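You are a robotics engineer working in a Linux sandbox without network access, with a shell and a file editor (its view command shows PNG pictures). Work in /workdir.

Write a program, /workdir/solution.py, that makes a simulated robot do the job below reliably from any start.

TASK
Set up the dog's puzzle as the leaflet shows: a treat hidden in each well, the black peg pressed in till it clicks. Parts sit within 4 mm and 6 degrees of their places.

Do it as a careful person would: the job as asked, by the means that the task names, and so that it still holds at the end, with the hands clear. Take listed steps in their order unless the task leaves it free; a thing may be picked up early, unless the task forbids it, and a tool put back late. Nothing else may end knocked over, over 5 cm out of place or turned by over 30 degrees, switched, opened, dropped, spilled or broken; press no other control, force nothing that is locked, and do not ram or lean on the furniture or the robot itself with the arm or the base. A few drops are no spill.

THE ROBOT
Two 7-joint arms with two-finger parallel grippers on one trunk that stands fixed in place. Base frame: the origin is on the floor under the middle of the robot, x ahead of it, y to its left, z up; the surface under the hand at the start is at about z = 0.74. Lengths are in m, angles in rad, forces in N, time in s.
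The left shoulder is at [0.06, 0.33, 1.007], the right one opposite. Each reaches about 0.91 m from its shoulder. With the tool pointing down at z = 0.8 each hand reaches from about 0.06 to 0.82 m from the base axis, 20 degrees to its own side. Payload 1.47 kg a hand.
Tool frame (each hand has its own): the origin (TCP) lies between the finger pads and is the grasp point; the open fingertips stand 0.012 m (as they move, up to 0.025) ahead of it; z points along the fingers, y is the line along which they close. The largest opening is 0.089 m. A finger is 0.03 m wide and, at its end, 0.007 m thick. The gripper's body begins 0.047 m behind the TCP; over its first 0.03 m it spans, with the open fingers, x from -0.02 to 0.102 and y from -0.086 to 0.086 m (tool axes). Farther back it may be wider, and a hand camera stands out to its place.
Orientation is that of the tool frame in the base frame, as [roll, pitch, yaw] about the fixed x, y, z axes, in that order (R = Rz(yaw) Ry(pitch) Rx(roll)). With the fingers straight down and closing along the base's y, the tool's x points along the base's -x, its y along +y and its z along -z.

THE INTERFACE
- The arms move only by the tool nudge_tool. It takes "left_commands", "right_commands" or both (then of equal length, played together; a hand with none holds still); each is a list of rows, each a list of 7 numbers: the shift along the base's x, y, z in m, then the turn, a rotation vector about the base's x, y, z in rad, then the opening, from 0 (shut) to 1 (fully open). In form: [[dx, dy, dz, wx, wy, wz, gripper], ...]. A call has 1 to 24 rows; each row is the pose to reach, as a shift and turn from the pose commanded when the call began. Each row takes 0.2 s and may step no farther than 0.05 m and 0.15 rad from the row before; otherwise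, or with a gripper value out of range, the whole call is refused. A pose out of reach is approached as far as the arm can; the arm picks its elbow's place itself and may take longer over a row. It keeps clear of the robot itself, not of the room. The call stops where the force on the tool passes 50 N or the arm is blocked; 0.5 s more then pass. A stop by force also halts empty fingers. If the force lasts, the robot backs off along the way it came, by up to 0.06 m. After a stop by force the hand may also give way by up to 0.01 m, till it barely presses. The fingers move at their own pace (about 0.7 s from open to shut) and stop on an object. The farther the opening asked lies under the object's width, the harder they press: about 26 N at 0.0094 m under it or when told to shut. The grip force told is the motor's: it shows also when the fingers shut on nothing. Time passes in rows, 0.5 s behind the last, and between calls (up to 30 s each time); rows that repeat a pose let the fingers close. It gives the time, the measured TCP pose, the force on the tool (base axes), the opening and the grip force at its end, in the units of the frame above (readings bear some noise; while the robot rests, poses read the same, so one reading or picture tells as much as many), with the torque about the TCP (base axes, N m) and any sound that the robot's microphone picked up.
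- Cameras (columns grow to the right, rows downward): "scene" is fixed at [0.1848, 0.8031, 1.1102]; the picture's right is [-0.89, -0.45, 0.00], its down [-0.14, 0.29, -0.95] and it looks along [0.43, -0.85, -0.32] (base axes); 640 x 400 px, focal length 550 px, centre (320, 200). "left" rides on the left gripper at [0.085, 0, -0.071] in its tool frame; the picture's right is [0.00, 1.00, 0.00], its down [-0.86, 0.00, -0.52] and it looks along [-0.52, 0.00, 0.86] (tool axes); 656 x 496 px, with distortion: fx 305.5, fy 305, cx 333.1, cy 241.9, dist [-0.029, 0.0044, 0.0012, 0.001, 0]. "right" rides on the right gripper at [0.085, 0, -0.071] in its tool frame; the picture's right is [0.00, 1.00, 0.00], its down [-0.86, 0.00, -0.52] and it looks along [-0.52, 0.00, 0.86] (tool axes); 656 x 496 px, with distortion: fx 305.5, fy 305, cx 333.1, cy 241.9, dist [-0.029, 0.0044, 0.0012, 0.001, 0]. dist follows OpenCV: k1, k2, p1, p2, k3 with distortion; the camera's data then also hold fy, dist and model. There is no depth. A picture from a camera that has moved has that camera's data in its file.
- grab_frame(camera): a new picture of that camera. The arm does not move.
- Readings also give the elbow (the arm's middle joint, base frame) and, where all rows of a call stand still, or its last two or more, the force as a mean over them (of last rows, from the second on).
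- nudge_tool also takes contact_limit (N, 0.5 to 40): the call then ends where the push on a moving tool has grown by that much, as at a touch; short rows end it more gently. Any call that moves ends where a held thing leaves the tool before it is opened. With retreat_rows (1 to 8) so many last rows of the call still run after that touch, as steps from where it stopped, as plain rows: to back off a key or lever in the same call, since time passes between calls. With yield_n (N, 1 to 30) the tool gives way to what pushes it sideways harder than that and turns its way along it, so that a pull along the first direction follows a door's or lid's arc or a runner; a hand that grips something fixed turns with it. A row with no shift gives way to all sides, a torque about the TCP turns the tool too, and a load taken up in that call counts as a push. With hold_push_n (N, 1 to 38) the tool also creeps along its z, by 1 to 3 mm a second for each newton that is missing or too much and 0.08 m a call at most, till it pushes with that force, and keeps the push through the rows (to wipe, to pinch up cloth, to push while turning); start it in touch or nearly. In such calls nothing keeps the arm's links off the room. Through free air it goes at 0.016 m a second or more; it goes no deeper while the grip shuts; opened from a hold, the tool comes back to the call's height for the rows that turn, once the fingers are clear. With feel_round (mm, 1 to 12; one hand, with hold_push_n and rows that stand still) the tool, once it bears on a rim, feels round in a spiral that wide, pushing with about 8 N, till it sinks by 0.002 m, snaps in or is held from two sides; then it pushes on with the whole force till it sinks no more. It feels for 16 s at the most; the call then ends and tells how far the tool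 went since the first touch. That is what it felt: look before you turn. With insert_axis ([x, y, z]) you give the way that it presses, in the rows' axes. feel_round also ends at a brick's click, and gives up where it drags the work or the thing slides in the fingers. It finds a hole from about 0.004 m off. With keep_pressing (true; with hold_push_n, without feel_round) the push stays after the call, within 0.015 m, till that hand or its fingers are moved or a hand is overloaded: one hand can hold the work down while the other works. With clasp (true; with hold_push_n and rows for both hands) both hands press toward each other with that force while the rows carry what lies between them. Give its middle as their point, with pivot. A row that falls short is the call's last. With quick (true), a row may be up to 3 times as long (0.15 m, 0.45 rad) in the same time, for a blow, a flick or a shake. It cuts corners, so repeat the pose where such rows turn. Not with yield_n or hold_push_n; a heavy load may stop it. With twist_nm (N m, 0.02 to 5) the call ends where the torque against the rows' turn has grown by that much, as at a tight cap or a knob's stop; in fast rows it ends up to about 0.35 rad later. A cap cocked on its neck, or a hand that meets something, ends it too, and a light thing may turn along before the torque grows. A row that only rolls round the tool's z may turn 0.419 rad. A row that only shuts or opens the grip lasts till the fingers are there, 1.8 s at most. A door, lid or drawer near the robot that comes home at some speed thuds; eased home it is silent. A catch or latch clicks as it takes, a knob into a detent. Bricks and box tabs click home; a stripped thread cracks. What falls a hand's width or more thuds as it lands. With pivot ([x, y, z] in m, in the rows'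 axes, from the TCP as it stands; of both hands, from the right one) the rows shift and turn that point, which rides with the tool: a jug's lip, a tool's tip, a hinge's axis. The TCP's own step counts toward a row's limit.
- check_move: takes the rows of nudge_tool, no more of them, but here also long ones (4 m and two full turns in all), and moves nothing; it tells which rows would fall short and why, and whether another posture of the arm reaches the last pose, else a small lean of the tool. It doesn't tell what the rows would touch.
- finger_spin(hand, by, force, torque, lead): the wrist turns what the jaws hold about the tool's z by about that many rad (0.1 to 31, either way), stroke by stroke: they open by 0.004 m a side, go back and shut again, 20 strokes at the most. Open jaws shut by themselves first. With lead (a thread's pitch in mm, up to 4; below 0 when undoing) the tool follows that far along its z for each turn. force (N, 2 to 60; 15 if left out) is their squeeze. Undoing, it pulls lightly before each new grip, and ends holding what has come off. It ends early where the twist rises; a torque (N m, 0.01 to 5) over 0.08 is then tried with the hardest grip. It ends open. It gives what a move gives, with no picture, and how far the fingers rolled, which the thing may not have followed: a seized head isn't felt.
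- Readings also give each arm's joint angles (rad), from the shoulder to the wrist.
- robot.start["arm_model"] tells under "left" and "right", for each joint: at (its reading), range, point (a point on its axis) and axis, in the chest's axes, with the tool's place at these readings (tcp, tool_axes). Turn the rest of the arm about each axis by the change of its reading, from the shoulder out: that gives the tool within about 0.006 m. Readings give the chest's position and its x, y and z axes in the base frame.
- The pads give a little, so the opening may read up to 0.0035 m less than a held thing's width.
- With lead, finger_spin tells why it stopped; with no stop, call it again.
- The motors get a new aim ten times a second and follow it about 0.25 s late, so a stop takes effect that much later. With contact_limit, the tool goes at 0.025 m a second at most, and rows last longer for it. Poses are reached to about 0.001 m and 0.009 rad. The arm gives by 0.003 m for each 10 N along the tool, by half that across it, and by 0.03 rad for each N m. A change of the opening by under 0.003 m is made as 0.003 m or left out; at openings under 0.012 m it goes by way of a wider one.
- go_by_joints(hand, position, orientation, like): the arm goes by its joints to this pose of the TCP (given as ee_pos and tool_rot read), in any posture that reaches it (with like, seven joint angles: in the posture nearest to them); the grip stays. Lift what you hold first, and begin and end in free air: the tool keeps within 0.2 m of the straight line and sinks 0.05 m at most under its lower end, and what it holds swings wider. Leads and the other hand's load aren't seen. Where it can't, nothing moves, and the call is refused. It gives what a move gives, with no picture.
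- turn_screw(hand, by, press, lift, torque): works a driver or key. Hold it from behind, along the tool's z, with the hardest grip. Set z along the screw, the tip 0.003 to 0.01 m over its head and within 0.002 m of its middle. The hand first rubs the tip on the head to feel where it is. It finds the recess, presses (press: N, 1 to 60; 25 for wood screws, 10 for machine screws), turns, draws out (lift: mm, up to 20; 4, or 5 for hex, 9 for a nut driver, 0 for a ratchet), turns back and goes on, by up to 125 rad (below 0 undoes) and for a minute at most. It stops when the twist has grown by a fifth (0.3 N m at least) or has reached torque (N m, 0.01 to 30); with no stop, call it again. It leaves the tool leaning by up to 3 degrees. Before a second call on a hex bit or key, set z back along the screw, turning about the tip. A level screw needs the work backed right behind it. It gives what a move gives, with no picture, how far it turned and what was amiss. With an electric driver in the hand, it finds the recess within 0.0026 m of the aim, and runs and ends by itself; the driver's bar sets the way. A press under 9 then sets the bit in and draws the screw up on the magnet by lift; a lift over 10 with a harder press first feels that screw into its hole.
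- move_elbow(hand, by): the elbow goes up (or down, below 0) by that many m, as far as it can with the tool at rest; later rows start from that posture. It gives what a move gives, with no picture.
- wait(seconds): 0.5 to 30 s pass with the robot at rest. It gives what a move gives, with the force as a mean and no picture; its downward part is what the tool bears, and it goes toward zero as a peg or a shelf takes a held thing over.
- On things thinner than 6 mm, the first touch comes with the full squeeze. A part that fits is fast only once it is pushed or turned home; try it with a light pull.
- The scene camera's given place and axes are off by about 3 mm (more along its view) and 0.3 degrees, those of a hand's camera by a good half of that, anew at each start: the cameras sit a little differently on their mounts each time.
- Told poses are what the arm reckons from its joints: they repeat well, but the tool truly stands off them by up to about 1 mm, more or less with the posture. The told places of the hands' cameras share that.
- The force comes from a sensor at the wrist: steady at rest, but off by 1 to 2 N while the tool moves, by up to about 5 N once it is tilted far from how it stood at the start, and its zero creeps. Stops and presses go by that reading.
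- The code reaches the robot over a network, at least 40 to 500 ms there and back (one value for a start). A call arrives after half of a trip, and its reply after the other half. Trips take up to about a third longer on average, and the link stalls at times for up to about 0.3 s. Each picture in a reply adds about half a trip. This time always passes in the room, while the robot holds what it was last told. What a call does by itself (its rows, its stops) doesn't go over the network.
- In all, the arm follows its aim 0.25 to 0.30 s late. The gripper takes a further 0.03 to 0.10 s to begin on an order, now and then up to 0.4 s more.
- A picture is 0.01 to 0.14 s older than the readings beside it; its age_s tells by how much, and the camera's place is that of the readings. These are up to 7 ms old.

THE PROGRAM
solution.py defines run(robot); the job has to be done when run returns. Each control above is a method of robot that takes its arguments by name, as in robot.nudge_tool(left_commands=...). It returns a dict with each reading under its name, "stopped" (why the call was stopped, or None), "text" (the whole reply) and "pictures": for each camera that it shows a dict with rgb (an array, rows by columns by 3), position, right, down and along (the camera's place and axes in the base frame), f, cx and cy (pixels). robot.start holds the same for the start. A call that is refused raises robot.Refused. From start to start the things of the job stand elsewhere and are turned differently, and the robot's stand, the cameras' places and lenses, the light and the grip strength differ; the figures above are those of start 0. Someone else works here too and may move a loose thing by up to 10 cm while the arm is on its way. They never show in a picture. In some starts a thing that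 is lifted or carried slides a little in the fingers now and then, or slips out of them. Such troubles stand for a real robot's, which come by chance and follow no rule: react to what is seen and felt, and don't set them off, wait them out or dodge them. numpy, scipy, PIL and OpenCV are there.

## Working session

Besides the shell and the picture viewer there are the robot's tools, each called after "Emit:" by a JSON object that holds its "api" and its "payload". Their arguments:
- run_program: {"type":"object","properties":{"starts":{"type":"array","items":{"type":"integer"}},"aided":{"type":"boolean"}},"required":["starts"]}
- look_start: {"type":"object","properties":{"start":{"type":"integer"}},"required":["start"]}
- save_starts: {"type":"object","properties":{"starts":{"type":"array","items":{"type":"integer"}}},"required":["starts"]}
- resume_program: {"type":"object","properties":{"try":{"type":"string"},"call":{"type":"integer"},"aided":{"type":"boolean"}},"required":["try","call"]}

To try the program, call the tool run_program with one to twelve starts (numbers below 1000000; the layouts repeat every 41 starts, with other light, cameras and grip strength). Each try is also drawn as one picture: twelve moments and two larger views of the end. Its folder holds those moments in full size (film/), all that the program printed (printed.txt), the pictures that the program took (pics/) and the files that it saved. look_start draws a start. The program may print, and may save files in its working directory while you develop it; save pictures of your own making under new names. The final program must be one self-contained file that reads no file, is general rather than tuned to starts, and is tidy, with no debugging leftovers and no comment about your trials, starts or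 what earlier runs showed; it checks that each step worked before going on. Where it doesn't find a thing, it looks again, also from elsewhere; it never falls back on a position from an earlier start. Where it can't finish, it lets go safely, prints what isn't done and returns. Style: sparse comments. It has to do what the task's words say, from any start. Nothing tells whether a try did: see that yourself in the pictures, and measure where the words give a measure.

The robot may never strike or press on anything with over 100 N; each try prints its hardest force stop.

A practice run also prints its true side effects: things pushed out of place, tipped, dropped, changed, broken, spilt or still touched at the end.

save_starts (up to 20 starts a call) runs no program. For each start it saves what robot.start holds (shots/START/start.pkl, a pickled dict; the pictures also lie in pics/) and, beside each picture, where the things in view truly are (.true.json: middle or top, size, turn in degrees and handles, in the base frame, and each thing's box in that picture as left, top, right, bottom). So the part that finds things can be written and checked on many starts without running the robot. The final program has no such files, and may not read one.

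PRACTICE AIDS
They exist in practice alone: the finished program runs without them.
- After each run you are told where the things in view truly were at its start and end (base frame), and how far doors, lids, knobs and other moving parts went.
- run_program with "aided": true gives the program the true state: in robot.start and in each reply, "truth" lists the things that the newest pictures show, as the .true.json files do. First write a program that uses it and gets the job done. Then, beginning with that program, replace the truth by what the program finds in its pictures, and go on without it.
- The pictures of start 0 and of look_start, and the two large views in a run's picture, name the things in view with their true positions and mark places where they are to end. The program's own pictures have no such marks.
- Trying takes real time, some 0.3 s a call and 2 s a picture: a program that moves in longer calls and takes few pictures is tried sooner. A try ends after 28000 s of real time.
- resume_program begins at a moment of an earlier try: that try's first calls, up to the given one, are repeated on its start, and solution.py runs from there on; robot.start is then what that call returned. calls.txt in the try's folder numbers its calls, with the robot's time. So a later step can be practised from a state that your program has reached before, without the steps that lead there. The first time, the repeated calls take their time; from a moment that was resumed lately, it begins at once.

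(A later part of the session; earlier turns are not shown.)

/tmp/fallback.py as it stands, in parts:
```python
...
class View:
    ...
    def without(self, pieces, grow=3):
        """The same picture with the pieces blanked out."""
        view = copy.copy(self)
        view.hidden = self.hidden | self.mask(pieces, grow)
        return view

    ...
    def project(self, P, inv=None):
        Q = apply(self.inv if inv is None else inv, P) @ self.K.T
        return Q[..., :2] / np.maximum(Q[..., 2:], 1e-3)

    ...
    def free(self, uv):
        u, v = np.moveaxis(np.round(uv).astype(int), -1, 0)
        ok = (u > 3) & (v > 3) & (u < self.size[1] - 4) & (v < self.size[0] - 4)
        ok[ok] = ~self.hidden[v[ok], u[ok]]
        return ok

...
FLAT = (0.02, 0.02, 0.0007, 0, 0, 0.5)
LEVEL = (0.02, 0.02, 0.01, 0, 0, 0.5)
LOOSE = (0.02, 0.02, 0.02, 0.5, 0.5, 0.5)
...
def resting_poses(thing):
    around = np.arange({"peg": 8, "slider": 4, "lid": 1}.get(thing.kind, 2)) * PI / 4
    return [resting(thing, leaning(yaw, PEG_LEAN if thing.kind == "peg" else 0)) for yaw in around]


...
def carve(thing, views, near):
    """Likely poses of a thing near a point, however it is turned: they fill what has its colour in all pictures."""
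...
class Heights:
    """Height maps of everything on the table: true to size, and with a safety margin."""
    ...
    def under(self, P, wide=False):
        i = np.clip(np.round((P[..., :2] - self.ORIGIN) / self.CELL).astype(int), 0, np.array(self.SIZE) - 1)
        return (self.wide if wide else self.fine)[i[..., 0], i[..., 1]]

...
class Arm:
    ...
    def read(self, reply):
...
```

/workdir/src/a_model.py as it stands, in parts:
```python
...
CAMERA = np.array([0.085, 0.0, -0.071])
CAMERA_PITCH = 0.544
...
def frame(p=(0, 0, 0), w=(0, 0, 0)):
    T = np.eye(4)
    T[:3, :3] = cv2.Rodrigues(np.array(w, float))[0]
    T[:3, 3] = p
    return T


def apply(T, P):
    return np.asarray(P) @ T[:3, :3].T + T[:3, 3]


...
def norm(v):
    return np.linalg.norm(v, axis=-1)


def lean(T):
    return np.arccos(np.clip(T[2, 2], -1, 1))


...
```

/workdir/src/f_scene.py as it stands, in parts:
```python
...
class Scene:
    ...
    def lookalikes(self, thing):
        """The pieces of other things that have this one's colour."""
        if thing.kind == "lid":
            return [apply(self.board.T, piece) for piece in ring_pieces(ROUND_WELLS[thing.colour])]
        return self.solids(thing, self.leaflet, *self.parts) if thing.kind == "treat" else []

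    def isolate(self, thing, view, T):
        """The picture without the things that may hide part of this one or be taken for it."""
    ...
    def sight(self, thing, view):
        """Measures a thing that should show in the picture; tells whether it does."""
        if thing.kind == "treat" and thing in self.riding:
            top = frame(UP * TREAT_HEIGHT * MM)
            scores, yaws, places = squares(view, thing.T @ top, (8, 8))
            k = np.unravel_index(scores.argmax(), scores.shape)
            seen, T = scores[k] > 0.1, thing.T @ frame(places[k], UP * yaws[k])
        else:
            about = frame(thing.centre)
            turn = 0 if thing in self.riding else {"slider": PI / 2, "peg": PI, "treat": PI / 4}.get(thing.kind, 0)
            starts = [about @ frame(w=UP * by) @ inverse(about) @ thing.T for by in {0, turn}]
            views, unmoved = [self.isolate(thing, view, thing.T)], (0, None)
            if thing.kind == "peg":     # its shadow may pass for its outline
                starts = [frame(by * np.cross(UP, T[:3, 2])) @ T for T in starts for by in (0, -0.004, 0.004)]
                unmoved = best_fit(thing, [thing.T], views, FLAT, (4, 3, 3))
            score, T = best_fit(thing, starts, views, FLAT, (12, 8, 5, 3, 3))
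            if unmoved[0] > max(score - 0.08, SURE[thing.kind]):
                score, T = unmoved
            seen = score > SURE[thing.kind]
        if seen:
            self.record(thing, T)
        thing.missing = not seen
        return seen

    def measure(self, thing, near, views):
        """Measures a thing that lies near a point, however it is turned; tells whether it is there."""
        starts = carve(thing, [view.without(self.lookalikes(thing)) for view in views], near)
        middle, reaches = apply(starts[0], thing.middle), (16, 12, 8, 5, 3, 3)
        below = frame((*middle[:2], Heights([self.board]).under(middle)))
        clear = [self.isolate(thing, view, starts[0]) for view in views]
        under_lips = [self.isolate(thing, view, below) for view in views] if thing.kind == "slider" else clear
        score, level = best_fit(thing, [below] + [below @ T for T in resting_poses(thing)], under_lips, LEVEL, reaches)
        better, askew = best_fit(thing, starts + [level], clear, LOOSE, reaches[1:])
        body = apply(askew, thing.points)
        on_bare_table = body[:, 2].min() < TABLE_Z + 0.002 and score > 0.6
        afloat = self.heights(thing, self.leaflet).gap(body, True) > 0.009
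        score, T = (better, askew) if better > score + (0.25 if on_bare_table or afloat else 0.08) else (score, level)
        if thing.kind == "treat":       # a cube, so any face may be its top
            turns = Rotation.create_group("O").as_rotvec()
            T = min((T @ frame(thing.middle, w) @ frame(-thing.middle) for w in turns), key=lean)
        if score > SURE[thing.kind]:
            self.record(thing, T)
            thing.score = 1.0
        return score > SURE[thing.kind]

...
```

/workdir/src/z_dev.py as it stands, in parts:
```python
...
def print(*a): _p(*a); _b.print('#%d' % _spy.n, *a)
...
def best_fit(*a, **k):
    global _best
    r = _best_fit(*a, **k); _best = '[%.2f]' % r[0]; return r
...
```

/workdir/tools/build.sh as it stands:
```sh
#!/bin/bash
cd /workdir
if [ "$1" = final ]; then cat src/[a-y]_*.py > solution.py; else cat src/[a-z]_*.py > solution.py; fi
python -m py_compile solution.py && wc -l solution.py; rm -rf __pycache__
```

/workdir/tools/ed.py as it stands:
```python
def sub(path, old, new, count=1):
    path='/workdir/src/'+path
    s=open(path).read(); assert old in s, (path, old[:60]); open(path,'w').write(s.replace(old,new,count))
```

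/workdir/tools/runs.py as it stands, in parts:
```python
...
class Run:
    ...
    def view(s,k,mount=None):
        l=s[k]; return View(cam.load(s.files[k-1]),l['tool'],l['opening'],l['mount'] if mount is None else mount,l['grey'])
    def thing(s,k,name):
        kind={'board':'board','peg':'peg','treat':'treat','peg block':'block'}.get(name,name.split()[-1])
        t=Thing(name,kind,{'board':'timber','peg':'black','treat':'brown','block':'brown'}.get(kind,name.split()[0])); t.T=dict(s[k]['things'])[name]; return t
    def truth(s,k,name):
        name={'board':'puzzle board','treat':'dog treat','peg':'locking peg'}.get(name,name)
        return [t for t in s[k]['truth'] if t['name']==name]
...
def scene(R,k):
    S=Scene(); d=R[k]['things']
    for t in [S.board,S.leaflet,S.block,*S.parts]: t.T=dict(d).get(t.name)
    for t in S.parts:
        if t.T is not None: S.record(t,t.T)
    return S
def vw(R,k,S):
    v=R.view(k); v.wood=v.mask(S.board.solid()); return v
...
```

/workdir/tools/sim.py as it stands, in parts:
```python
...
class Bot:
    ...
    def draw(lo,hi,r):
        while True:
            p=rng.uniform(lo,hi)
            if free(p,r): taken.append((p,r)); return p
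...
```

```bash
cd /workdir/tools; grep -n "^LEVEL\|^FLAT\|^LOOSE" -A1 ../src/*.py; cat > t58.py <<'E'
from runs import *
ims=[]
for run,n0 in (('037_start503',178),('039_start503',40)):
  R=Run(run)
  ks=[k for k,l in enumerate(R.L,1) if l['chain'].startswith('view_of<examine') and l['n']>n0]
  if run[:3]=='039':
    R.files=R.files[-len(R.L):]
  for i in range(0,len(ks)-2,3):
    S=scene(R,ks[i]); views=[vw(R,k,S) for k in ks[i:i+3]]; thing=S.peg
    tr=R.truth(ks[i+1],'peg')
    if not tr or not views[1].free(views[1].project(np.array([tr[0]['centre']])))[0]: continue
    near=np.array(tr[0]['centre'])
    starts = carve(thing, [view.without(S.lookalikes(thing)) for view in views], near)
    middle, reaches = apply(starts[0], thing.middle), (16, 12, 8, 5, 3, 3)
    below = frame((*middle[:2], Heights([S.board]).under(middle)))
    clear = [S.isolate(thing, view, starts[0]) for view in views]
    out='%s %d'%(run[:3],ks[i])
    for nm,sp,st in (('LEVEL',LEVEL,0),('FLAT',FLAT,0),('LOOSE',LOOSE,1)):
        sc,T=best_fit(thing, starts if st else [below] + [below @ T for T in resting_poses(thing)], clear, sp, reaches)
        out+=' | %s %.2f %s l%.0f'%(nm,sc,((apply(T,thing.middle)-near)*1000).round(),np.degrees(lean(T)))
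    print(out,flush=True)
    if len(ims)<9: ims+=[draw(v,[(thing,T)],(v.project(near[None])[0],70),280) for v in views]
cv2.imwrite('/workdir/view/a.png',np.vstack([np.hstack(ims[i:i+3]) for i in range(0,9,3)]))
E
time python t58.py
```

```text
../src/b_vision.py:179:FLAT = (0.02, 0.02, 0.0007, 0, 0, 0.5)
../src/b_vision.py:180:LEVEL = (0.02, 0.02, 0.01, 0, 0, 0.5)
../src/b_vision.py:181:LOOSE = (0.02, 0.02, 0.02, 0.5, 0.5, 0.5)
../src/b_vision.py-182-
037 45 | LEVEL 0.18 [13. -1. -4.] l83 | FLAT 0.29 [ 3.  9. 16.] l0 | LOOSE 0.41 [ 0. -4. 22.] l46
037 49 | LEVEL 0.59 [-1. -0. -4.] l83 | FLAT 0.54 [-1. -0. -1.] l83 | LOOSE 0.43 [ 3. -1. 32.] l144
037 55 | LEVEL 0.37 [ 0. -2.  9.] l83 | FLAT 0.55 [-0. -0. -1.] l83 | LOOSE 0.45 [ 3. -1. 31.] l143
037 59 | LEVEL 0.49 [-1. -0. -4.] l83 | FLAT 0.50 [-1. -0. -1.] l83 | LOOSE 0.42 [-0. -3. 10.] l56
037 63 | LEVEL 0.55 [-1. -0. -2.] l83 | FLAT 0.52 [-1. -0. -1.] l83 | LOOSE 0.37 [ 4. -1. 15.] l135
037 67 | LEVEL 0.50 [-1. -0. -3.] l83 | FLAT 0.52 [-1. -0. -1.] l83 | LOOSE 0.40 [ 3. 13. 23.] l169
037 71 | LEVEL 0.13 [ 9. -2. 33.] l83 | FLAT 0.26 [ 4.  9. 16.] l0 | LOOSE 0.41 [ 3. -1. 33.] l144
037 75 | LEVEL 0.62 [-1. -0. -4.] l83 | FLAT 0.55 [-0. -0. -1.] l83 | LOOSE 0.45 [ 3. -1. 37.] l146
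037 79 | LEVEL 0.20 [13. -1. -4.] l83 | FLAT 0.27 [ 4.  9. 16.] l0 | LOOSE 0.41 [ 2. -0. 31.] l143
039 25 | LEVEL 0.31 [ 3.  6. 37.] l83 | FLAT 0.52 [-1. -1. -1.] l83 | LOOSE 0.45 [ 3.  0. 24.] l143
039 29 | LEVEL 0.62 [-1. -0. -5.] l83 | FLAT 0.55 [-0. -0. -1.] l83 | LOOSE 0.42 [ 3. -1. 28.] l142
039 39 | LEVEL 0.58 [-1. -0. -4.] l83 | FLAT 0.54 [-0. -0. -1.] l83 | LOOSE 0.43 [ 3. -1. 33.] l144
039 43 | LEVEL 0.59 [-1. -0. -5.] l83 | FLAT 0.54 [-0. -0. -1.] l83 | LOOSE 0.44 [ 2. -0. 31.] l143
039 46 | LEVEL 0.12 [ 22. -18.  58.] l0 | FLAT 0.29 [  5. -10.  -0.] l83 | LOOSE 0.45 [  8. -11.  14.] l43
039 53 | LEVEL 0.60 [-1. -0. -4.] l83 | FLAT 0.56 [-0. -0. -1.] l83 | LOOSE 0.45 [ 2. -0. 33.] l144
039 57 | LEVEL 0.60 [-1. -0. -4.] l83 | FLAT 0.54 [-1. -0. -1.] l83 | LOOSE 0.43 [ 3. -1. 29.] l142
039 61 | LEVEL 0.51 [-1. -0. -4.] l83 | FLAT 0.50 [-1. -0. -1.] l83 | LOOSE 0.38 [ 3. 13. 24.] l169
039 65 | LEVEL 0.60 [-1. -1. -4.] l83 | FLAT 0.55 [-1. -1. -1.] l83 | LOOSE 0.47 [ 0. -0. 16.] l131
039 69 | LEVEL 0.45 [ 2. -3. 27.] l83 | FLAT 0.55 [ 0. -0. -1.] l83 | LOOSE 0.47 [ 1.  0. 15.] l131
039 73 | LEVEL 0.66 [-0. -1. -1.] l83 | FLAT 0.67 [-0. -1. -1.] l83 | LOOSE 0.71 [-0. -1. -1.] l83
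real	0m44.731s
user	0m48.548s
sys	0m0.833s
```

View /workdir/view/a.png

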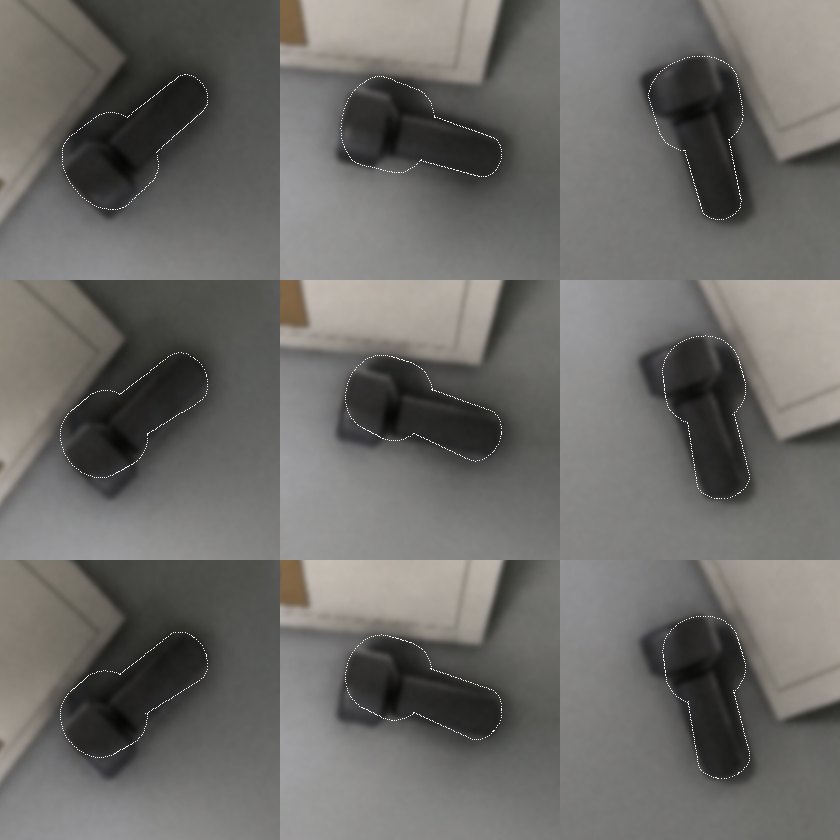

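```bash
cd /workdir/tools; cp ../src/f_scene.py /tmp/f_old.py; cat > /tmp/e4.py <<'E'
import sys; sys.path.insert(0,'/workdir/tools')
from ed import sub
sub('f_scene.py','''        better, askew = best_fit(thing, starts + [level], clear, LOOSE, reaches[1:])
''','''        if thing.kind == "peg":         # its shadow may pass for its outline
            grounds = [below, frame((*near[:2], Heights([self.board]).under(near)))]
            flat = best_fit(thing, [at @ T for at in grounds for T in resting_poses(thing)], clear, FLAT, reaches)
            if flat[0] > score - 0.1:
                score, level = flat
        better, askew = best_fit(thing, starts + [level], clear, LOOSE, reaches[1:])
''')
E
python /tmp/e4.py; cat > t59.py <<'E'
import os; os.environ['OMP_NUM_THREADS']=os.environ['OPENBLAS_NUM_THREADS']='1'
from runs import *
import re,vis
from multiprocessing import Pool
cv2.setNumThreads(1)
src=open('/workdir/old/src12/f_scene.py').read(); ns=dict(vars(vis)); exec(src,ns); old=ns['Scene'].measure
jobs=[]
for d in sorted(glob.glob('/workdir/runs/0[2-3][0-9]_*')):
    if not os.path.exists(d+'/log.txt') or not os.path.exists(d+'/looks.pkl') or d.split('/')[-1][:3] in('036','038'): continue
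    t=open(d+'/log.txt').read(); mine=[int(m.group(1)) for m in re.finditer(r'LOOK (\d+) \w+ view_of<examine\n    examine True \S+ peg',t)]
    if 'keys' in t[:10] and '039' not in d: continue
    jobs+=[(os.path.basename(d),k) for k in (mine if '503' in d else mine[:4])]
def f(job):
    run,k=job; R=Run(run); R.files=R.files[-len(R.L):]
    try:
        tr=R.truth(k-1,'peg')
        if not tr: return None
        a=CAMERA_PITCH-.13; near=apply(R[k-1]['tool'],CAMERA+.2*np.array([-np.sin(a),0,np.cos(a)])); res=[]
        for m in (old,Scene.measure):
            S=scene(R,k); S.peg.T=None; S.riding.pop(S.peg,None); views=[vw(R,j,S) for j in (k-2,k-1,k)]
            ok=m(S,S.peg,near,views); res.append((ok,(S.peg.centre-tr[0]['centre'])*1000,np.degrees(lean(S.peg.T))) if ok else (ok,np.full(3,99),0))
        return run,k,tr[0]['tilt'],tr[0]['centre'][2],res
    except Exception as e: return None
if __name__=='__main__':
    print(len(jobs)); E=[]
    for r in Pool(2).imap(f,jobs):
        if not r: continue
        a,b=r[4]; E.append([norm(a[1]),norm(b[1])])
        if abs(E[-1][0]-E[-1][1])>1.5 or E[-1][1]>4: print(r[:4],a[1].round(),round(a[2]),'->',b[1].round(),round(b[2]),flush=True)
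    E=np.array(E); print(len(E),np.median(E,0),(E>3).sum(0),(E>6).sum(0))
E
time timeout 560 python t59.py
```

```text
75
('028_start61', 52, 82, 0.75) [-0. -3. -5.] 83 -> [-0. -1. -1.] 83
('037_start503', 47, 82, 0.75) [-1. -0. -4.] 83 -> [-0. -0. -1.] 83
('037_start503', 51, 82, 0.75) [ 3. -1. 27.] 141 -> [-1. -0. -1.] 83
('037_start503', 57, 82, 0.75) [ 3. -1. 24.] 139 -> [-0. -0. -1.] 83
('037_start503', 69, 82, 0.75) [-1. -0. -3.] 82 -> [-1. -0. -1.] 83
('037_start503', 73, 82, 0.75) [ 3. -1. 27.] 142 -> [-1. -0. -1.] 83
('037_start503', 77, 82, 0.75) [ 3. -1. 29.] 143 -> [-0. -0. -1.] 83
('037_start503', 81, 82, 0.75) [-1. -0. -4.] 83 -> [-1. -0. -1.] 83
('039_start503', 27, 82, 0.75) [ 3.  0. 24.] 143 -> [-1. -1. -1.] 83
('039_start503', 41, 82, 0.75) [ 3. -1. 27.] 141 -> [-0. -0. -1.] 83
('039_start503', 55, 82, 0.75) [ 3. -1. 22.] 139 -> [-0. -0. -1.] 83
('039_start503', 59, 82, 0.75) [ 3. -1. 23.] 139 -> [-1. -0. -1.] 83
('039_start503', 63, 82, 0.75) [-1. -0. -4.] 83 -> [-1. -0. -1.] 83
('039_start503', 67, 82, 0.75) [-1. -1. -4.] 83 -> [-1. -1. -1.] 83
('039_start503', 71, 83, 0.75) [-0. -0. -5.] 83 -> [ 0. -0. -1.] 83
75 [1.59 1.27] [17  2] [8 0]
real	2m14.696s
user	4m20.822s
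sys	0m1.435s
```

```bash
cd /workdir; rm -rf old/src13; cp -r src old/src13; tools/build.sh
```

```text
2078 solution.py
```

Emit:
{"api": "resume_program", "payload": {"try": "037_start507", "call": 181, "aided": true}}

```text
start 507: the program ran to its end; ended at 571 s after 104 calls; force stops 0; side effects: none; picture: runs/040_start507/film.png
truly, at the start (base frame, m): puzzle board middle [0.592, 0.018, 0.763], turned 5.0 degrees; dog treat middle [0.629, 0.3, 0.752], turned -105.0 degrees; dog treat middle [0.629, 0.255, 0.752], turned -98.0 degrees; dog treat middle [0.629, 0.21, 0.752], turned -91.0 degrees; dog treat middle [0.675, 0.3, 0.752], turned -84.0 degrees; dog treat middle [0.675, 0.255, 0.752], turned -77.0 degrees; dog treat middle [0.675, 0.21, 0.752], turned -70.0 degrees; blue lid middle [0.807, 0.305, 0.759], turned -67.0 degrees; red lid middle [0.555, 0.416, 0.759], turned 113.0 degrees; yellow lid middle [0.495, 0.294, 0.759], turned 62.0 degrees; orange slider middle [0.577, -0.149, 0.757], turned 124.0 degrees; purple slider middle [0.701, -0.194, 0.757], turned 107.0 degrees; green slider middle [0.616, -0.328, 0.757], turned 167.0 degrees; locking peg middle [0.477, -0.477, 0.75], turned -179.0 degrees; peg block middle [0.707, -0.323, 0.749], turned -90.0 degrees
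truly, at the end (base frame, m): puzzle board middle [0.592, 0.018, 0.763], turned 5.0 degrees; dog treat middle [0.629, 0.3, 0.752], turned -105.0 degrees; dog treat middle [0.675, 0.3, 0.752], turned -84.0 degrees; dog treat middle [0.675, 0.255, 0.752], turned -77.0 degrees; blue lid middle [0.807, 0.305, 0.759], turned -67.0 degrees; red lid middle [0.555, 0.416, 0.759], turned 113.0 degrees; yellow lid middle [0.495, 0.294, 0.759], turned 62.0 degrees; orange slider middle [0.53, 0.059, 0.789], turned 5.0 degrees; purple slider middle [0.581, 0.063, 0.789], turned -175.0 degrees; green slider middle [0.479, 0.055, 0.789], turned -175.0 degrees; locking peg middle [0.616, 0.065, 0.773], turned -68.0 degrees; treat dish middle [0.652, 0.255, 0.746], turned -90.0 degrees; peg block middle [0.707, -0.323, 0.749], turned -90.0 degrees
#56 Trying again: there is no way to bring the peg
#101 The puzzle is set up.
#101 real 415 cpu 55
```

```bash
cd /workdir; cut -c1-200 runs/040_start507/log.txt | awk '/examine True/{p=1} p' | grep -v "track_board\|LOOK\|view_of\|plan None\|stages" | head -14; tools/build.sh final; awk 'length>120' solution.py | wc -l; grep -n "print\|open(\|import" solution.py; python - <<'E'
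import ast,re
s=open('/workdir/solution.py').read()
t=ast.parse(s)
names=[n.name for n in ast.walk(t) if isinstance(n,(ast.FunctionDef,ast.ClassDef))]+[x.id for n in t.body if isinstance(n,ast.Assign) for g in n.targets for x in ast.walk(g) if isinstance(x,ast.Name)]
print('unused:',[n for n in set(names) if len(re.findall(r'\b'+n+r'\b',s))<2])
E
cd tools; time python sim.py "range(0,4)"
```

```text
    examine True [0.83] peg [ 576.15 -402.18  766.02] yaw -66.1 lean 179.7 | err [0.15 0.82 0.02] yaw -7.0 tilt 180
#52 t460 r poise<shove  [ 605.3 -414.1  821.9] F [0.0, 0.1, -0.2] op 0.0/22  
#53 t462 r shove<dislodge {'contact_limit': 4} [ 605.6 -414.   803.5] F [0.0, 0.0, -0.2] op 0.0/23  
#54 t466 r shove<dislodge {'contact_limit': 5} [ 545.6 -388.9  803.9] F [0.2, 0.1, -0.4] op 0.0/23  
#55 t468 r shove<dislodge {'contact_limit': 5} [ 564.2 -396.6  803.7] F [-0.3, -0.1, -0.4] op 0.0/23  
#56 t470 r rise<shove  [ 564.3 -396.3  883.9] F [0.0, 0.0, -0.5] op 0.0/22  
Trying again: there is no way to bring the peg
    examine True [0.68] peg [ 528.15 -388.42  749.25] yaw -15.9 lean 82.5 | err [ 0.15  0.58 -0.75] yaw 110.0 tilt 82
    plan right peg cost 6.21 [ 0.55 -0.4   0.77  2.86  0.74  0.  ]
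    plan right peg cost 5.16 [ 0.55 -0.39  0.77 -0.28  0.    0.  ]
#65 t503 r take<bring  [ 545.9 -393.1  817.4] F [0.1, 0.0, -0.3] op 37.6/0  
    sight True [0.76] peg [ 527.51 -388.07  748.85] yaw -15.6 lean 82.5 | err [-0.49  0.93 -1.15] yaw 110.0 tilt 82
#67 t504 r take<bring  [ 546.2 -393.2  789.5] F [0.0, 0.1, -0.1] op 37.6/0  
#68 t506 r take<bring {'contact_limit': 4} [ 545.4 -393.7  767.5] F [-0.2, -0.2, -0.2] op 37.6/0  
1920 solution.py
0
2:import copy
4:import cv2
5:import numpy as np
6:from scipy.ndimage import gaussian_filter
7:from scipy.spatial import Delaunay
8:from scipy.spatial.transform import Rotation
1872:                print("Trying again:", trouble)
1912:        print("Stopped:", trouble)
1918:            print("The %s hand stays where it is:" % arm.side, trouble)
1920:    print("Not done: " + ", ".join(left) if left else "The puzzle is set up.")
unused: ['run']
0 tL1.8 tL1.3 tL0.8 tL1.6 tL1.4 sR0.8 sR0.8 sR0.7 sR1.4 pR7.8 pR4.4 pR4.2 tL1.5 tL0.8 tL0.6 lL0.8 lL0.5 lL0.9 lL4.1 lL4.2 B[(13, ''), (13, '')] n222 cpu53  
1 tL1.8 tL1.4 tL1.7 tL1.4 sR0.7 sR0.7 sR2.3 pR5.2 tL1.0 tL1.2 tL0.7 tL0.4 lL0.9 lL0.9 lL1.5 B[(68, ''), (99, '')] n196 cpu33  
2 tL1.7 tL1.3 tL1.5 tL1.3 tL1.8 sR0.9 sR0.6 sR2.1 sR0.9 pR4.0 pR4.1 tL1.1 tL0.5 tL0.9 tL0.4 tL0.9 lL0.6 lL0.8 lL0.5 lL0.8 B[(61, ''), (67, '')] n217 cpu42  
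3 tL1.9 tL1.3 tL1.1 tL0.8 tL1.4 sR0.5 sR1.4 sR1.4 sR0.7 pXX pR6.2 pR5.6 pR4.2 tL0.9 tL0.9 tL0.4 tL0.9 lL0.6 lL1.8 lL0.8 B[(35, ''), (46, '')] n221 cpu45  
real	1m39.398s
user	2m51.437s
sys	0m1.550s
```

```bash
cd /workdir && cp solution.py old/final_041.py && wc -l solution.py && grep -n "_RESUME\|truth\|open(" solution.py | head; python -c "import ast;ast.parse(open('solution.py').read())" && ls runs 2>/dev/null | tail -5; ls
```

```text
1920 solution.py
037_start510
037_start511
038_start510
039_start503
040_start507
old
pics
runs
shots
solution.py
src
start0
tools
view
```

Emit:
{"api": "run_program", "payload": {"starts": [4112,4113,4114,4115,4116,4117,4118,4119,4120,4121,4122,4123], "aided": false}}

```text
start 4112: the program ran to its end; ended at 647 s after 276 calls; force stops 0; side effects: none; picture: runs/041_start4112/film.png
truly, at the start (base frame, m): puzzle board middle [0.458, -0.113, 0.763], turned -89.0 degrees; dog treat middle [0.694, 0.222, 0.752], turned -105.0 degrees; dog treat middle [0.694, 0.177, 0.752], turned -98.0 degrees; dog treat middle [0.694, 0.132, 0.752], turned -91.0 degrees; dog treat middle [0.74, 0.222, 0.752], turned -84.0 degrees; dog treat middle [0.74, 0.177, 0.752], turned -77.0 degrees; dog treat middle [0.74, 0.132, 0.752], turned -70.0 degrees; blue lid middle [0.709, 0.035, 0.759], turned 96.0 degrees; red lid middle [0.778, 0.363, 0.759], turned 163.0 degrees; yellow lid middle [0.583, 0.143, 0.759], turned -122.0 degrees; orange slider middle [0.738, -0.463, 0.757], turned -109.0 degrees; purple slider middle [0.62, -0.134, 0.757], turned -92.0 degrees; green slider middle [0.65, -0.48, 0.757], turned 93.0 degrees; locking peg middle [0.485, -0.466, 0.75], turned -12.0 degrees; cup lid middle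 [0.597, 0.757, 0.747], turned -90.0 degrees; grounds cup middle [0.587, 0.857, 0.774], turned -90.0 degrees
truly, at the end (base frame, m): puzzle board middle [0.457, -0.112, 0.763], turned -89.0 degrees; blue lid middle [0.408, -0.209, 0.784], turned 67.0 degrees; red lid middle [0.404, -0.019, 0.784], turned 87.0 degrees; yellow lid middle [0.407, -0.114, 0.784], turned -148.0 degrees; orange slider middle [0.5, -0.051, 0.789], turned -89.0 degrees; purple slider middle [0.501, -0.103, 0.789], turned -89.0 degrees; green slider middle [0.499, -0.001, 0.789], turned 91.0 degrees; locking peg middle [0.502, -0.139, 0.773], turned -53.0 degrees; peg block middle [0.707, -0.373, 0.749], turned -90.0 degrees
The puzzle is set up.

start 4113: the program ran to its end; ended at 614 s after 287 calls; force stops 0; side effects: none; picture: runs/041_start4113/film.png
truly, at the start (base frame, m): puzzle board middle [0.603, -0.109, 0.763], turned -88.0 degrees; dog treat middle [0.703, 0.261, 0.752], turned -133.0 degrees; dog treat middle [0.682, 0.221, 0.752], turned -126.0 degrees; dog treat middle [0.661, 0.181, 0.752], turned -119.0 degrees; dog treat middle [0.744, 0.239, 0.752], turned -112.0 degrees; dog treat middle [0.722, 0.199, 0.752], turned -105.0 degrees; dog treat middle [0.701, 0.159, 0.752], turned -98.0 degrees; blue lid middle [0.504, 0.122, 0.759], turned -11.0 degrees; red lid middle [0.569, 0.359, 0.759], turned 71.0 degrees; yellow lid middle [0.487, 0.252, 0.759], turned 131.0 degrees; orange slider middle [0.773, -0.215, 0.757], turned -159.0 degrees; purple slider middle [0.761, -0.038, 0.757], turned 175.0 degrees; green slider middle [0.535, -0.401, 0.757], turned 172.0 degrees; locking peg middle [0.599, -0.338, 0.75], turned -73.0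 degrees; cup lid middle [0.597, 0.807, 0.747], turned -90.0 degrees; peg block middle [0.707, -0.323, 0.749], turned -90.0 degrees
truly, at the end (base frame, m): puzzle board middle [0.602, -0.11, 0.763], turned -88.0 degrees; blue lid middle [0.554, -0.206, 0.784], turned 14.0 degrees; red lid middle [0.549, -0.015, 0.784], turned 27.0 degrees; yellow lid middle [0.552, -0.111, 0.784], turned 96.0 degrees; orange slider middle [0.646, -0.048, 0.789], turned -88.0 degrees; purple slider middle [0.646, -0.099, 0.789], turned -89.0 degrees; green slider middle [0.643, 0.002, 0.789], turned 91.0 degrees; locking peg middle [0.647, -0.136, 0.773], turned -85.0 degrees; peg block middle [0.707, -0.323, 0.749], turned -90.0 degrees
The puzzle is set up.

start 4114: the program ran to its end; ended at 603 s after 320 calls; force stops 0; side effects: none; picture: runs/041_start4114/film.png
truly, at the start (base frame, m): puzzle board middle [0.57, -0.17, 0.763], turned -95.0 degrees; dog treat middle [0.691, 0.186, 0.752], turned -107.0 degrees; dog treat middle [0.69, 0.141, 0.752], turned -100.0 degrees; dog treat middle [0.689, 0.096, 0.752], turned -93.0 degrees; dog treat middle [0.737, 0.185, 0.752], turned -86.0 degrees; dog treat middle [0.736, 0.14, 0.752], turned -79.0 degrees; dog treat middle [0.735, 0.095, 0.752], turned -72.0 degrees; blue lid middle [0.878, 0.178, 0.759], turned 20.0 degrees; red lid middle [0.582, 0.052, 0.759], turned 3.0 degrees; yellow lid middle [0.419, 0.25, 0.759], turned 168.0 degrees; orange slider middle [0.732, -0.322, 0.757], turned -61.0 degrees; purple slider middle [0.827, -0.436, 0.757], turned 36.0 degrees; green slider middle [0.477, -0.479, 0.757], turned 61.0 degrees; locking peg middle [0.775, -0.115, 0.75],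 turned 96.0 degrees; peg block middle [0.707, -0.423, 0.749], turned -90.0 degrees; treat dish middle [0.713, 0.141, 0.746], turned -92.0 degrees
truly, at the end (base frame, m): puzzle board middle [0.57, -0.17, 0.763], turned -95.0 degrees; blue lid middle [0.513, -0.26, 0.784], turned 20.0 degrees; red lid middle [0.529, -0.071, 0.784], turned -17.0 degrees; yellow lid middle [0.521, -0.165, 0.784], turned 133.0 degrees; orange slider middle [0.621, -0.114, 0.789], turned -95.0 degrees; purple slider middle [0.616, -0.164, 0.789], turned 85.0 degrees; green slider middle [0.626, -0.063, 0.789], turned 85.0 degrees; locking peg middle [0.613, -0.201, 0.773], turned -34.0 degrees; peg block middle [0.707, -0.423, 0.749], turned -90.0 degrees
Trying again: the fingers did not close on the treat
Trying again: the left hand found no way
Trying again: the left hand could not get out of the way
Trying again: the left hand could not get out of the way
The puzzle is set up.

start 4115: the program ran to its end; ended at 567 s after 281 calls; force stops 0; side effects: none; picture: runs/041_start4115/film.png
truly, at the start (base frame, m): puzzle board middle [0.592, 0.018, 0.763], turned 5.0 degrees; dog treat middle [0.629, 0.3, 0.752], turned -105.0 degrees; dog treat middle [0.629, 0.255, 0.752], turned -98.0 degrees; dog treat middle [0.629, 0.21, 0.752], turned -91.0 degrees; dog treat middle [0.675, 0.3, 0.752], turned -84.0 degrees; dog treat middle [0.675, 0.255, 0.752], turned -77.0 degrees; dog treat middle [0.675, 0.21, 0.752], turned -70.0 degrees; blue lid middle [0.807, 0.305, 0.759], turned -67.0 degrees; red lid middle [0.555, 0.416, 0.759], turned 113.0 degrees; yellow lid middle [0.495, 0.294, 0.759], turned 62.0 degrees; orange slider middle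 [0.577, -0.149, 0.757], turned 124.0 degrees; purple slider middle [0.701, -0.194, 0.757], turned 107.0 degrees; green slider middle [0.616, -0.328, 0.757], turned 167.0 degrees; locking peg middle [0.477, -0.477, 0.75], turned -179.0 degrees; treat dish middle [0.652, 0.255, 0.746], turned -90.0 degrees; peg block middle [0.707, -0.323, 0.749], turned -90.0 degrees
truly, at the end (base frame, m): puzzle board middle [0.592, 0.018, 0.763], turned 5.0 degrees; blue lid middle [0.692, -0.024, 0.784], turned -98.0 degrees; red lid middle [0.502, -0.039, 0.784], turned 68.0 degrees; yellow lid middle [0.596, -0.031, 0.784], turned 35.0 degrees; orange slider middle [0.53, 0.058, 0.789], turned 5.0 degrees; purple slider middle [0.58, 0.063, 0.789], turned -175.0 degrees; green slider middle [0.479, 0.054, 0.789], turned -175.0 degrees; locking peg middle [0.616, 0.065, 0.773], turned -58.0 degrees; treat dish middle [0.652, 0.255, 0.746], turned -90.0 degrees; peg block middle [0.707, -0.323, 0.749], turned -90.0 degrees
The puzzle is set up.

start 4116: the program ran to its end; ended at 570 s after 281 calls; force stops 0; side effects: none; picture: runs/041_start4116/film.png
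truly, at the start (base frame, m): puzzle board middle [0.517, -0.078, 0.763], turned -152.0 degrees; dog treat middle [0.67, 0.219, 0.752], turned -96.0 degrees; dog treat middle [0.677, 0.175, 0.752], turned -89.0 degrees; dog treat middle [0.684, 0.13, 0.752], turned -82.0 degrees; dog treat middle [0.716, 0.226, 0.752], turned -75.0 degrees; dog treat middle [0.723, 0.181, 0.752], turned -68.0 degrees; dog treat middle [0.729, 0.137, 0.752], turned -61.0 degrees; blue lid middle [0.758, 0.006, 0.759], turned 17.0 degrees; red lid middle [0.537, 0.138, 0.759], turned 121.0 degrees; yellow lid middle [0.81, 0.216, 0.759], turned 174.0 degrees; orange slider middle [0.787, -0.503, 0.757], turned 14.0 degrees; purple slider middle [0.547, -0.494, 0.757], turned -179.0 degrees; green slider middle [0.363, -0.325, 0.757], turned -116.0 degrees; locking peg middle [0.623, -0.324, 0.75], turned 44.0 degrees; treat dish middle [0.7, 0.178, 0.746], turned -81.0 degrees
truly, at the end (base frame, m): puzzle board middle [0.517, -0.078, 0.763], turned -152.0 degrees; blue lid middle [0.409, -0.079, 0.784], turned -57.0 degrees; red lid middle [0.576, 0.012, 0.784], turned 117.0 degrees; yellow lid middle [0.492, -0.034, 0.784], turned 120.0 degrees; orange slider middle [0.591, -0.089, 0.789], turned 29.0 degrees; purple slider middle [0.546, -0.113, 0.789], turned -152.0 degrees; green slider middle [0.635, -0.064, 0.789], turned -152.0 degrees; locking peg middle [0.513, -0.131, 0.773], turned 125.0 degrees; peg block middle [0.707, -0.373, 0.749], turned -90.0 degrees
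Trying again: the red lid is not where it was
The puzzle is set up.

start 4117: the program ran to its end; ended at 609 s after 308 calls; force stops 0; side effects: none; picture: runs/041_start4117/film.png
truly, at the start (base frame, m): puzzle board middle [0.479, -0.097, 0.763], turned -103.0 degrees; dog treat middle [0.629, 0.275, 0.752], turned -80.0 degrees; dog treat middle [0.648, 0.234, 0.752], turned -73.0 degrees; dog treat middle [0.667, 0.193, 0.752], turned -66.0 degrees; dog treat middle [0.671, 0.294, 0.752], turned -59.0 degrees; dog treat middle [0.69, 0.253, 0.752], turned -52.0 degrees; dog treat middle [0.709, 0.212, 0.752], turned -45.0 degrees; blue lid middle [0.667, 0.057, 0.759], turned 180.0 degrees; red lid middle [0.528, 0.179, 0.759], turned 61.0 degrees; yellow lid middle [0.433, 0.357, 0.759], turned 63.0 degrees; orange slider middle [0.804, -0.472, 0.757], turned -176.0 degrees; purple slider middle [0.874, -0.227, 0.757], turned 86.0 degrees; green slider middle [0.713, -0.403, 0.757], turned -172.0 degrees; locking peg middle [0.657, -0.122, 0.75], turned 60.0 degrees; peg block middle [0.707, -0.323, 0.749], turned -90.0 degrees; treat dish middle [0.669, 0.244, 0.746], turned -65.0 degrees
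truly, at the end (base frame, m): puzzle board middle [0.478, -0.097, 0.763], turned -103.0 degrees; blue lid middle [0.408, -0.177, 0.784], turned 150.0 degrees; red lid middle [0.452, 0.008, 0.784], turned 31.0 degrees; yellow lid middle [0.429, -0.086, 0.784], turned 21.0 degrees; orange slider middle [0.536, -0.049, 0.789], turned -104.0 degrees; purple slider middle [0.524, -0.1, 0.789], turned -103.0 degrees; green slider middle [0.549, 0.0, 0.789], turned -104.0 degrees; locking peg middle [0.515, -0.135, 0.773], turned -121.0 degrees; peg block middle [0.707, -0.323, 0.749], turned -90.0 degrees
Trying again: the peg is not in its hole
The puzzle is set up.

start 4118: the program ran to its end; ended at 889 s after 353 calls; force stops 0; side effects: none; picture: runs/041_start4118/film.png
truly, at the start (base frame, m): puzzle board middle [0.573, -0.019, 0.763], turned 21.0 degrees; dog treat middle [0.686, 0.279, 0.752], turned -113.0 degrees; dog treat middle [0.679, 0.235, 0.752], turned -106.0 degrees; dog treat middle [0.673, 0.19, 0.752], turned -99.0 degrees; dog treat middle [0.731, 0.273, 0.752], turned -92.0 degrees; dog treat middle [0.725, 0.228, 0.752], turned -85.0 degrees; dog treat middle [0.718, 0.183, 0.752], turned -78.0 degrees; blue lid middle [0.528, 0.232, 0.759], turned 64.0 degrees; red lid middle [0.893, 0.313, 0.759], turned -158.0 degrees; yellow lid middle [0.743, 0.383, 0.759], turned 121.0 degrees; orange slider middle [0.809, -0.251, 0.757], turned -70.0 degrees; purple slider middle [0.624, -0.33, 0.757], turned 5.0 degrees; green slider middle [0.603, -0.485, 0.757], turned -123.0 degrees; locking peg middle [0.703, -0.208, 0.75], turned 44.0 degrees; treat dish middle [0.702, 0.231, 0.746], turned -98.0 degrees
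truly, at the end (base frame, m): puzzle board middle [0.573, -0.019, 0.763], turned 21.0 degrees; dog treat middle [0.501, -0.1, 0.755], turned -156.0 degrees; blue lid middle [0.679, -0.031, 0.784], turned 58.0 degrees; red lid middle [0.955, 0.321, 0.759], turned -146.0 degrees; yellow lid middle [0.59, -0.066, 0.784], turned 76.0 degrees; orange slider middle [0.5, 0.002, 0.789], turned 21.0 degrees; purple slider middle [0.547, 0.021, 0.789], turned 21.0 degrees; green slider middle [0.453, -0.016, 0.789], turned -159.0 degrees; locking peg middle [0.582, 0.033, 0.773], turned 71.0 degrees; peg block middle [0.707, -0.323, 0.749], turned -90.0 degrees
Trying again: the left hand was held up
Trying again: the red lid is not where it was
Trying again: the left hand found no way
Trying again: there is no way to shift the red lid
Trying again: the left hand found no way
Trying again: there is no way to shift the red lid
Trying again: the left hand found no way
Trying again: there is no way to shift the red lid
Trying again: the left hand found no way
Trying again: there is no way to shift the red lid
Trying again: the left hand found no way
Trying again: there is no way to shift the red lid
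Stopped: too many setbacks
Not done: red lid

start 4119: the program ran to its end; ended at 669 s after 310 calls; force stops 0; side effects: none; picture: runs/041_start4119/film.png
truly, at the start (base frame, m): puzzle board middle [0.582, 0.003, 0.763], turned -21.0 degrees; dog treat middle [0.64, 0.285, 0.752], turned -84.0 degrees; dog treat middle [0.656, 0.243, 0.752], turned -77.0 degrees; dog treat middle [0.673, 0.201, 0.752], turned -70.0 degrees; dog treat middle [0.683, 0.302, 0.752], turned -63.0 degrees; dog treat middle [0.699, 0.26, 0.752], turned -56.0 degrees; dog treat middle [0.716, 0.218, 0.752], turned -49.0 degrees; blue lid middle [0.525, 0.204, 0.759], turned -92.0 degrees; red lid middle [0.546, 0.323, 0.759], turned -136.0 degrees; yellow lid middle [0.908, 0.279, 0.759], turned 8.0 degrees; orange slider middle [0.675, -0.392, 0.757], turned 67.0 degrees; purple slider middle [0.477, -0.288, 0.757], turned 63.0 degrees; green slider middle [0.518, -0.388, 0.757], turned -134.0 degrees; locking peg middle [0.605, -0.184, 0.75], turned 7.0 degrees; peg block middle [0.707, -0.273, 0.749], turned -90.0 degrees
truly, at the end (base frame, m): puzzle board middle [0.579, 0.004, 0.763], turned -21.0 degrees; blue lid middle [0.65, -0.077, 0.784], turned -133.0 degrees; red lid middle [0.473, -0.009, 0.784], turned -176.0 degrees; yellow lid middle [0.562, -0.043, 0.784], turned 37.0 degrees; orange slider middle [0.542, 0.067, 0.789], turned -21.0 degrees; purple slider middle [0.589, 0.047, 0.789], turned 159.0 degrees; green slider middle [0.492, 0.085, 0.789], turned -21.0 degrees; locking peg middle [0.62, 0.036, 0.773], turned -103.0 degrees
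Trying again: the purple slider is not in its place
Trying again: the peg has shifted
The puzzle is set up.

start 4120: the program ran to its end; ended at 537 s after 278 calls; force stops 0; side effects: none; picture: runs/041_start4120/film.png
truly, at the start (base frame, m): puzzle board middle [0.598, -0.054, 0.763], turned -97.0 degrees; dog treat middle [0.761, 0.287, 0.752], turned -129.0 degrees; dog treat middle [0.743, 0.246, 0.752], turned -122.0 degrees; dog treat middle [0.725, 0.205, 0.752], turned -115.0 degrees; dog treat middle [0.804, 0.269, 0.752], turned -108.0 degrees; dog treat middle [0.785, 0.227, 0.752], turned -101.0 degrees; dog treat middle [0.767, 0.186, 0.752], turned -94.0 degrees; blue lid middle [0.507, 0.181, 0.759], turned 121.0 degrees; red lid middle [0.607, 0.285, 0.759], turned -42.0 degrees; yellow lid middle [0.517, 0.398, 0.759], turned 143.0 degrees; orange slider middle [0.727, -0.502, 0.757], turned -19.0 degrees; purple slider middle [0.487, -0.394, 0.757], turned -54.0 degrees; green slider middle [0.637, -0.431, 0.757], turned -53.0 degrees; locking peg middle [0.748, -0.276, 0.75], turned -74.0 degrees; cup lid middle [0.597, 0.807, 0.747], turned -90.0 degrees
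truly, at the end (base frame, m): puzzle board middle [0.598, -0.054, 0.763], turned -97.0 degrees; blue lid middle [0.536, -0.141, 0.784], turned 106.0 degrees; red lid middle [0.56, 0.047, 0.784], turned -66.0 degrees; yellow lid middle [0.549, -0.047, 0.784], turned 104.0 degrees; orange slider middle [0.65, 0.001, 0.789], turned 83.0 degrees; purple slider middle [0.644, -0.05, 0.789], turned -97.0 degrees; green slider middle [0.656, 0.05, 0.789], turned -97.0 degrees; locking peg middle [0.639, -0.087, 0.773], turned -25.0 degrees
The puzzle is set up.

start 4121: the program ran to its end; ended at 614 s after 275 calls; force stops 0; side effects: none; picture: runs/041_start4121/film.png
truly, at the start (base frame, m): puzzle board middle [0.503, -0.055, 0.763], turned -51.0 degrees; dog treat middle [0.728, 0.266, 0.752], turned -81.0 degrees; dog treat middle [0.746, 0.225, 0.752], turned -74.0 degrees; dog treat middle [0.764, 0.184, 0.752], turned -67.0 degrees; dog treat middle [0.77, 0.285, 0.752], turned -60.0 degrees; dog treat middle [0.788, 0.244, 0.752], turned -53.0 degrees; dog treat middle [0.806, 0.202, 0.752], turned -46.0 degrees; blue lid middle [0.494, 0.185, 0.759], turned -127.0 degrees; red lid middle [0.643, 0.297, 0.759], turned -3.0 degrees; yellow lid middle [0.646, 0.408, 0.759], turned -74.0 degrees; orange slider middle [0.739, -0.104, 0.757], turned -29.0 degrees; purple slider middle [0.652, -0.52, 0.757], turned 165.0 degrees; green slider middle [0.55, -0.497, 0.757], turned 120.0 degrees; locking peg middle [0.54, -0.372, 0.75], turned 17.0 degrees; treat dish middle [0.767, 0.234, 0.746], turned -66.0 degrees; peg block middle [0.707, -0.323, 0.749], turned -90.0 degrees
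truly, at the end (base frame, m): puzzle board middle [0.502, -0.055, 0.763], turned -51.0 degrees; blue lid middle [0.522, -0.16, 0.784], turned -147.0 degrees; red lid middle [0.403, -0.013, 0.784], turned -52.0 degrees; yellow lid middle [0.463, -0.086, 0.784], turned -138.0 degrees; orange slider middle [0.5, 0.02, 0.789], turned -51.0 degrees; purple slider middle [0.532, -0.02, 0.789], turned 130.0 degrees; green slider middle [0.469, 0.059, 0.789], turned 129.0 degrees; locking peg middle [0.554, -0.048, 0.773], turned -90.0 degrees; peg block middle [0.707, -0.323, 0.749], turned -90.0 degrees
The puzzle is set up.

start 4122: the program ran to its end; ended at 561 s after 287 calls; force stops 0; side effects: none; picture: runs/041_start4122/film.png
truly, at the start (base frame, m): puzzle board middle [0.59, -0.056, 0.763], turned -91.0 degrees; dog treat middle [0.625, 0.264, 0.752], turned -98.0 degrees; dog treat middle [0.631, 0.219, 0.752], turned -91.0 degrees; dog treat middle [0.637, 0.175, 0.752], turned -84.0 degrees; dog treat middle [0.671, 0.27, 0.752], turned -77.0 degrees; dog treat middle [0.676, 0.225, 0.752], turned -70.0 degrees; dog treat middle [0.682, 0.181, 0.752], turned -63.0 degrees; blue lid middle [0.652, 0.383, 0.759], turned -26.0 degrees; red lid middle [0.777, 0.305, 0.759], turned -149.0 degrees; yellow lid middle [0.765, 0.124, 0.759], turned -130.0 degrees; orange slider middle [0.5, -0.281, 0.757], turned -101.0 degrees; purple slider middle [0.622, -0.304, 0.757], turned 87.0 degrees; green slider middle [0.611, -0.444, 0.757], turned 33.0 degrees; locking peg middle [0.698, -0.261, 0.75], turned 55.0 degrees; cup lid middle [0.597, 0.807, 0.747], turned -90.0 degrees; grounds cup middle [0.587, 0.907, 0.774], turned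 -90.0 degrees
truly, at the end (base frame, m): puzzle board middle [0.59, -0.056, 0.763], turned -91.0 degrees; blue lid middle [0.537, -0.15, 0.784], turned -86.0 degrees; red lid middle [0.542, 0.04, 0.784], turned 176.0 degrees; yellow lid middle [0.54, -0.055, 0.784], turned -151.0 degrees; orange slider middle [0.637, 0.003, 0.789], turned -91.0 degrees; purple slider middle [0.635, -0.048, 0.789], turned 89.0 degrees; green slider middle [0.637, 0.053, 0.789], turned 89.0 degrees; locking peg middle [0.634, -0.085, 0.773], turned -100.0 degrees
The puzzle is set up.

start 4123: the program ran to its end; ended at 868 s after 431 calls; force stops 0; side effects: none; picture: runs/041_start4123/film.png
truly, at the start (base frame, m): puzzle board middle [0.49, -0.1, 0.763], turned -30.0 degrees; dog treat middle [0.657, 0.238, 0.752], turned -98.0 degrees; dog treat middle [0.662, 0.193, 0.752], turned -91.0 degrees; dog treat middle [0.668, 0.148, 0.752], turned -84.0 degrees; dog treat middle [0.703, 0.243, 0.752], turned -77.0 degrees; dog treat middle [0.708, 0.198, 0.752], turned -70.0 degrees; dog treat middle [0.713, 0.154, 0.752], turned -63.0 degrees; blue lid middle [0.719, -0.114, 0.759], turned 52.0 degrees; red lid middle [0.845, 0.206, 0.759], turned 39.0 degrees; yellow lid middle [0.426, 0.175, 0.759], turned 144.0 degrees; orange slider middle [0.799, -0.491, 0.757], turned -36.0 degrees; purple slider middle [0.634, -0.305, 0.757], turned -94.0 degrees; green slider middle [0.517, -0.515, 0.757], turned -103.0 degrees; locking peg middle [0.77, -0.306, 0.75], turned -111.0 degrees
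truly, at the end (base frame, m): puzzle board middle [0.489, -0.101, 0.763], turned -30.0 degrees; blue lid middle [0.546, -0.193, 0.784], turned 46.0 degrees; red lid middle [0.383, -0.096, 0.784], turned 80.0 degrees; yellow lid middle [0.464, -0.144, 0.784], turned 94.0 degrees; orange slider middle [0.461, -0.033, 0.789], turned -30.0 degrees; purple slider middle [0.505, -0.059, 0.789], turned -30.0 degrees; green slider middle [0.416, -0.006, 0.789], turned -30.0 degrees; locking peg middle [0.536, -0.076, 0.773], turned -135.0 degrees; peg block middle [0.707, -0.373, 0.749], turned -90.0 degrees
Trying again: no treat shows in the orange well
Trying again: the fingers did not close on the treat
Trying again: the treat has shifted
Trying again: the treat has shifted
Trying again: the treat has shifted
Trying again: the treat has shifted
Trying again: the treat has shifted
Trying again: the fingers did not close on the treat
Trying again: the yellow lid is not where it was
The puzzle is set up.
```

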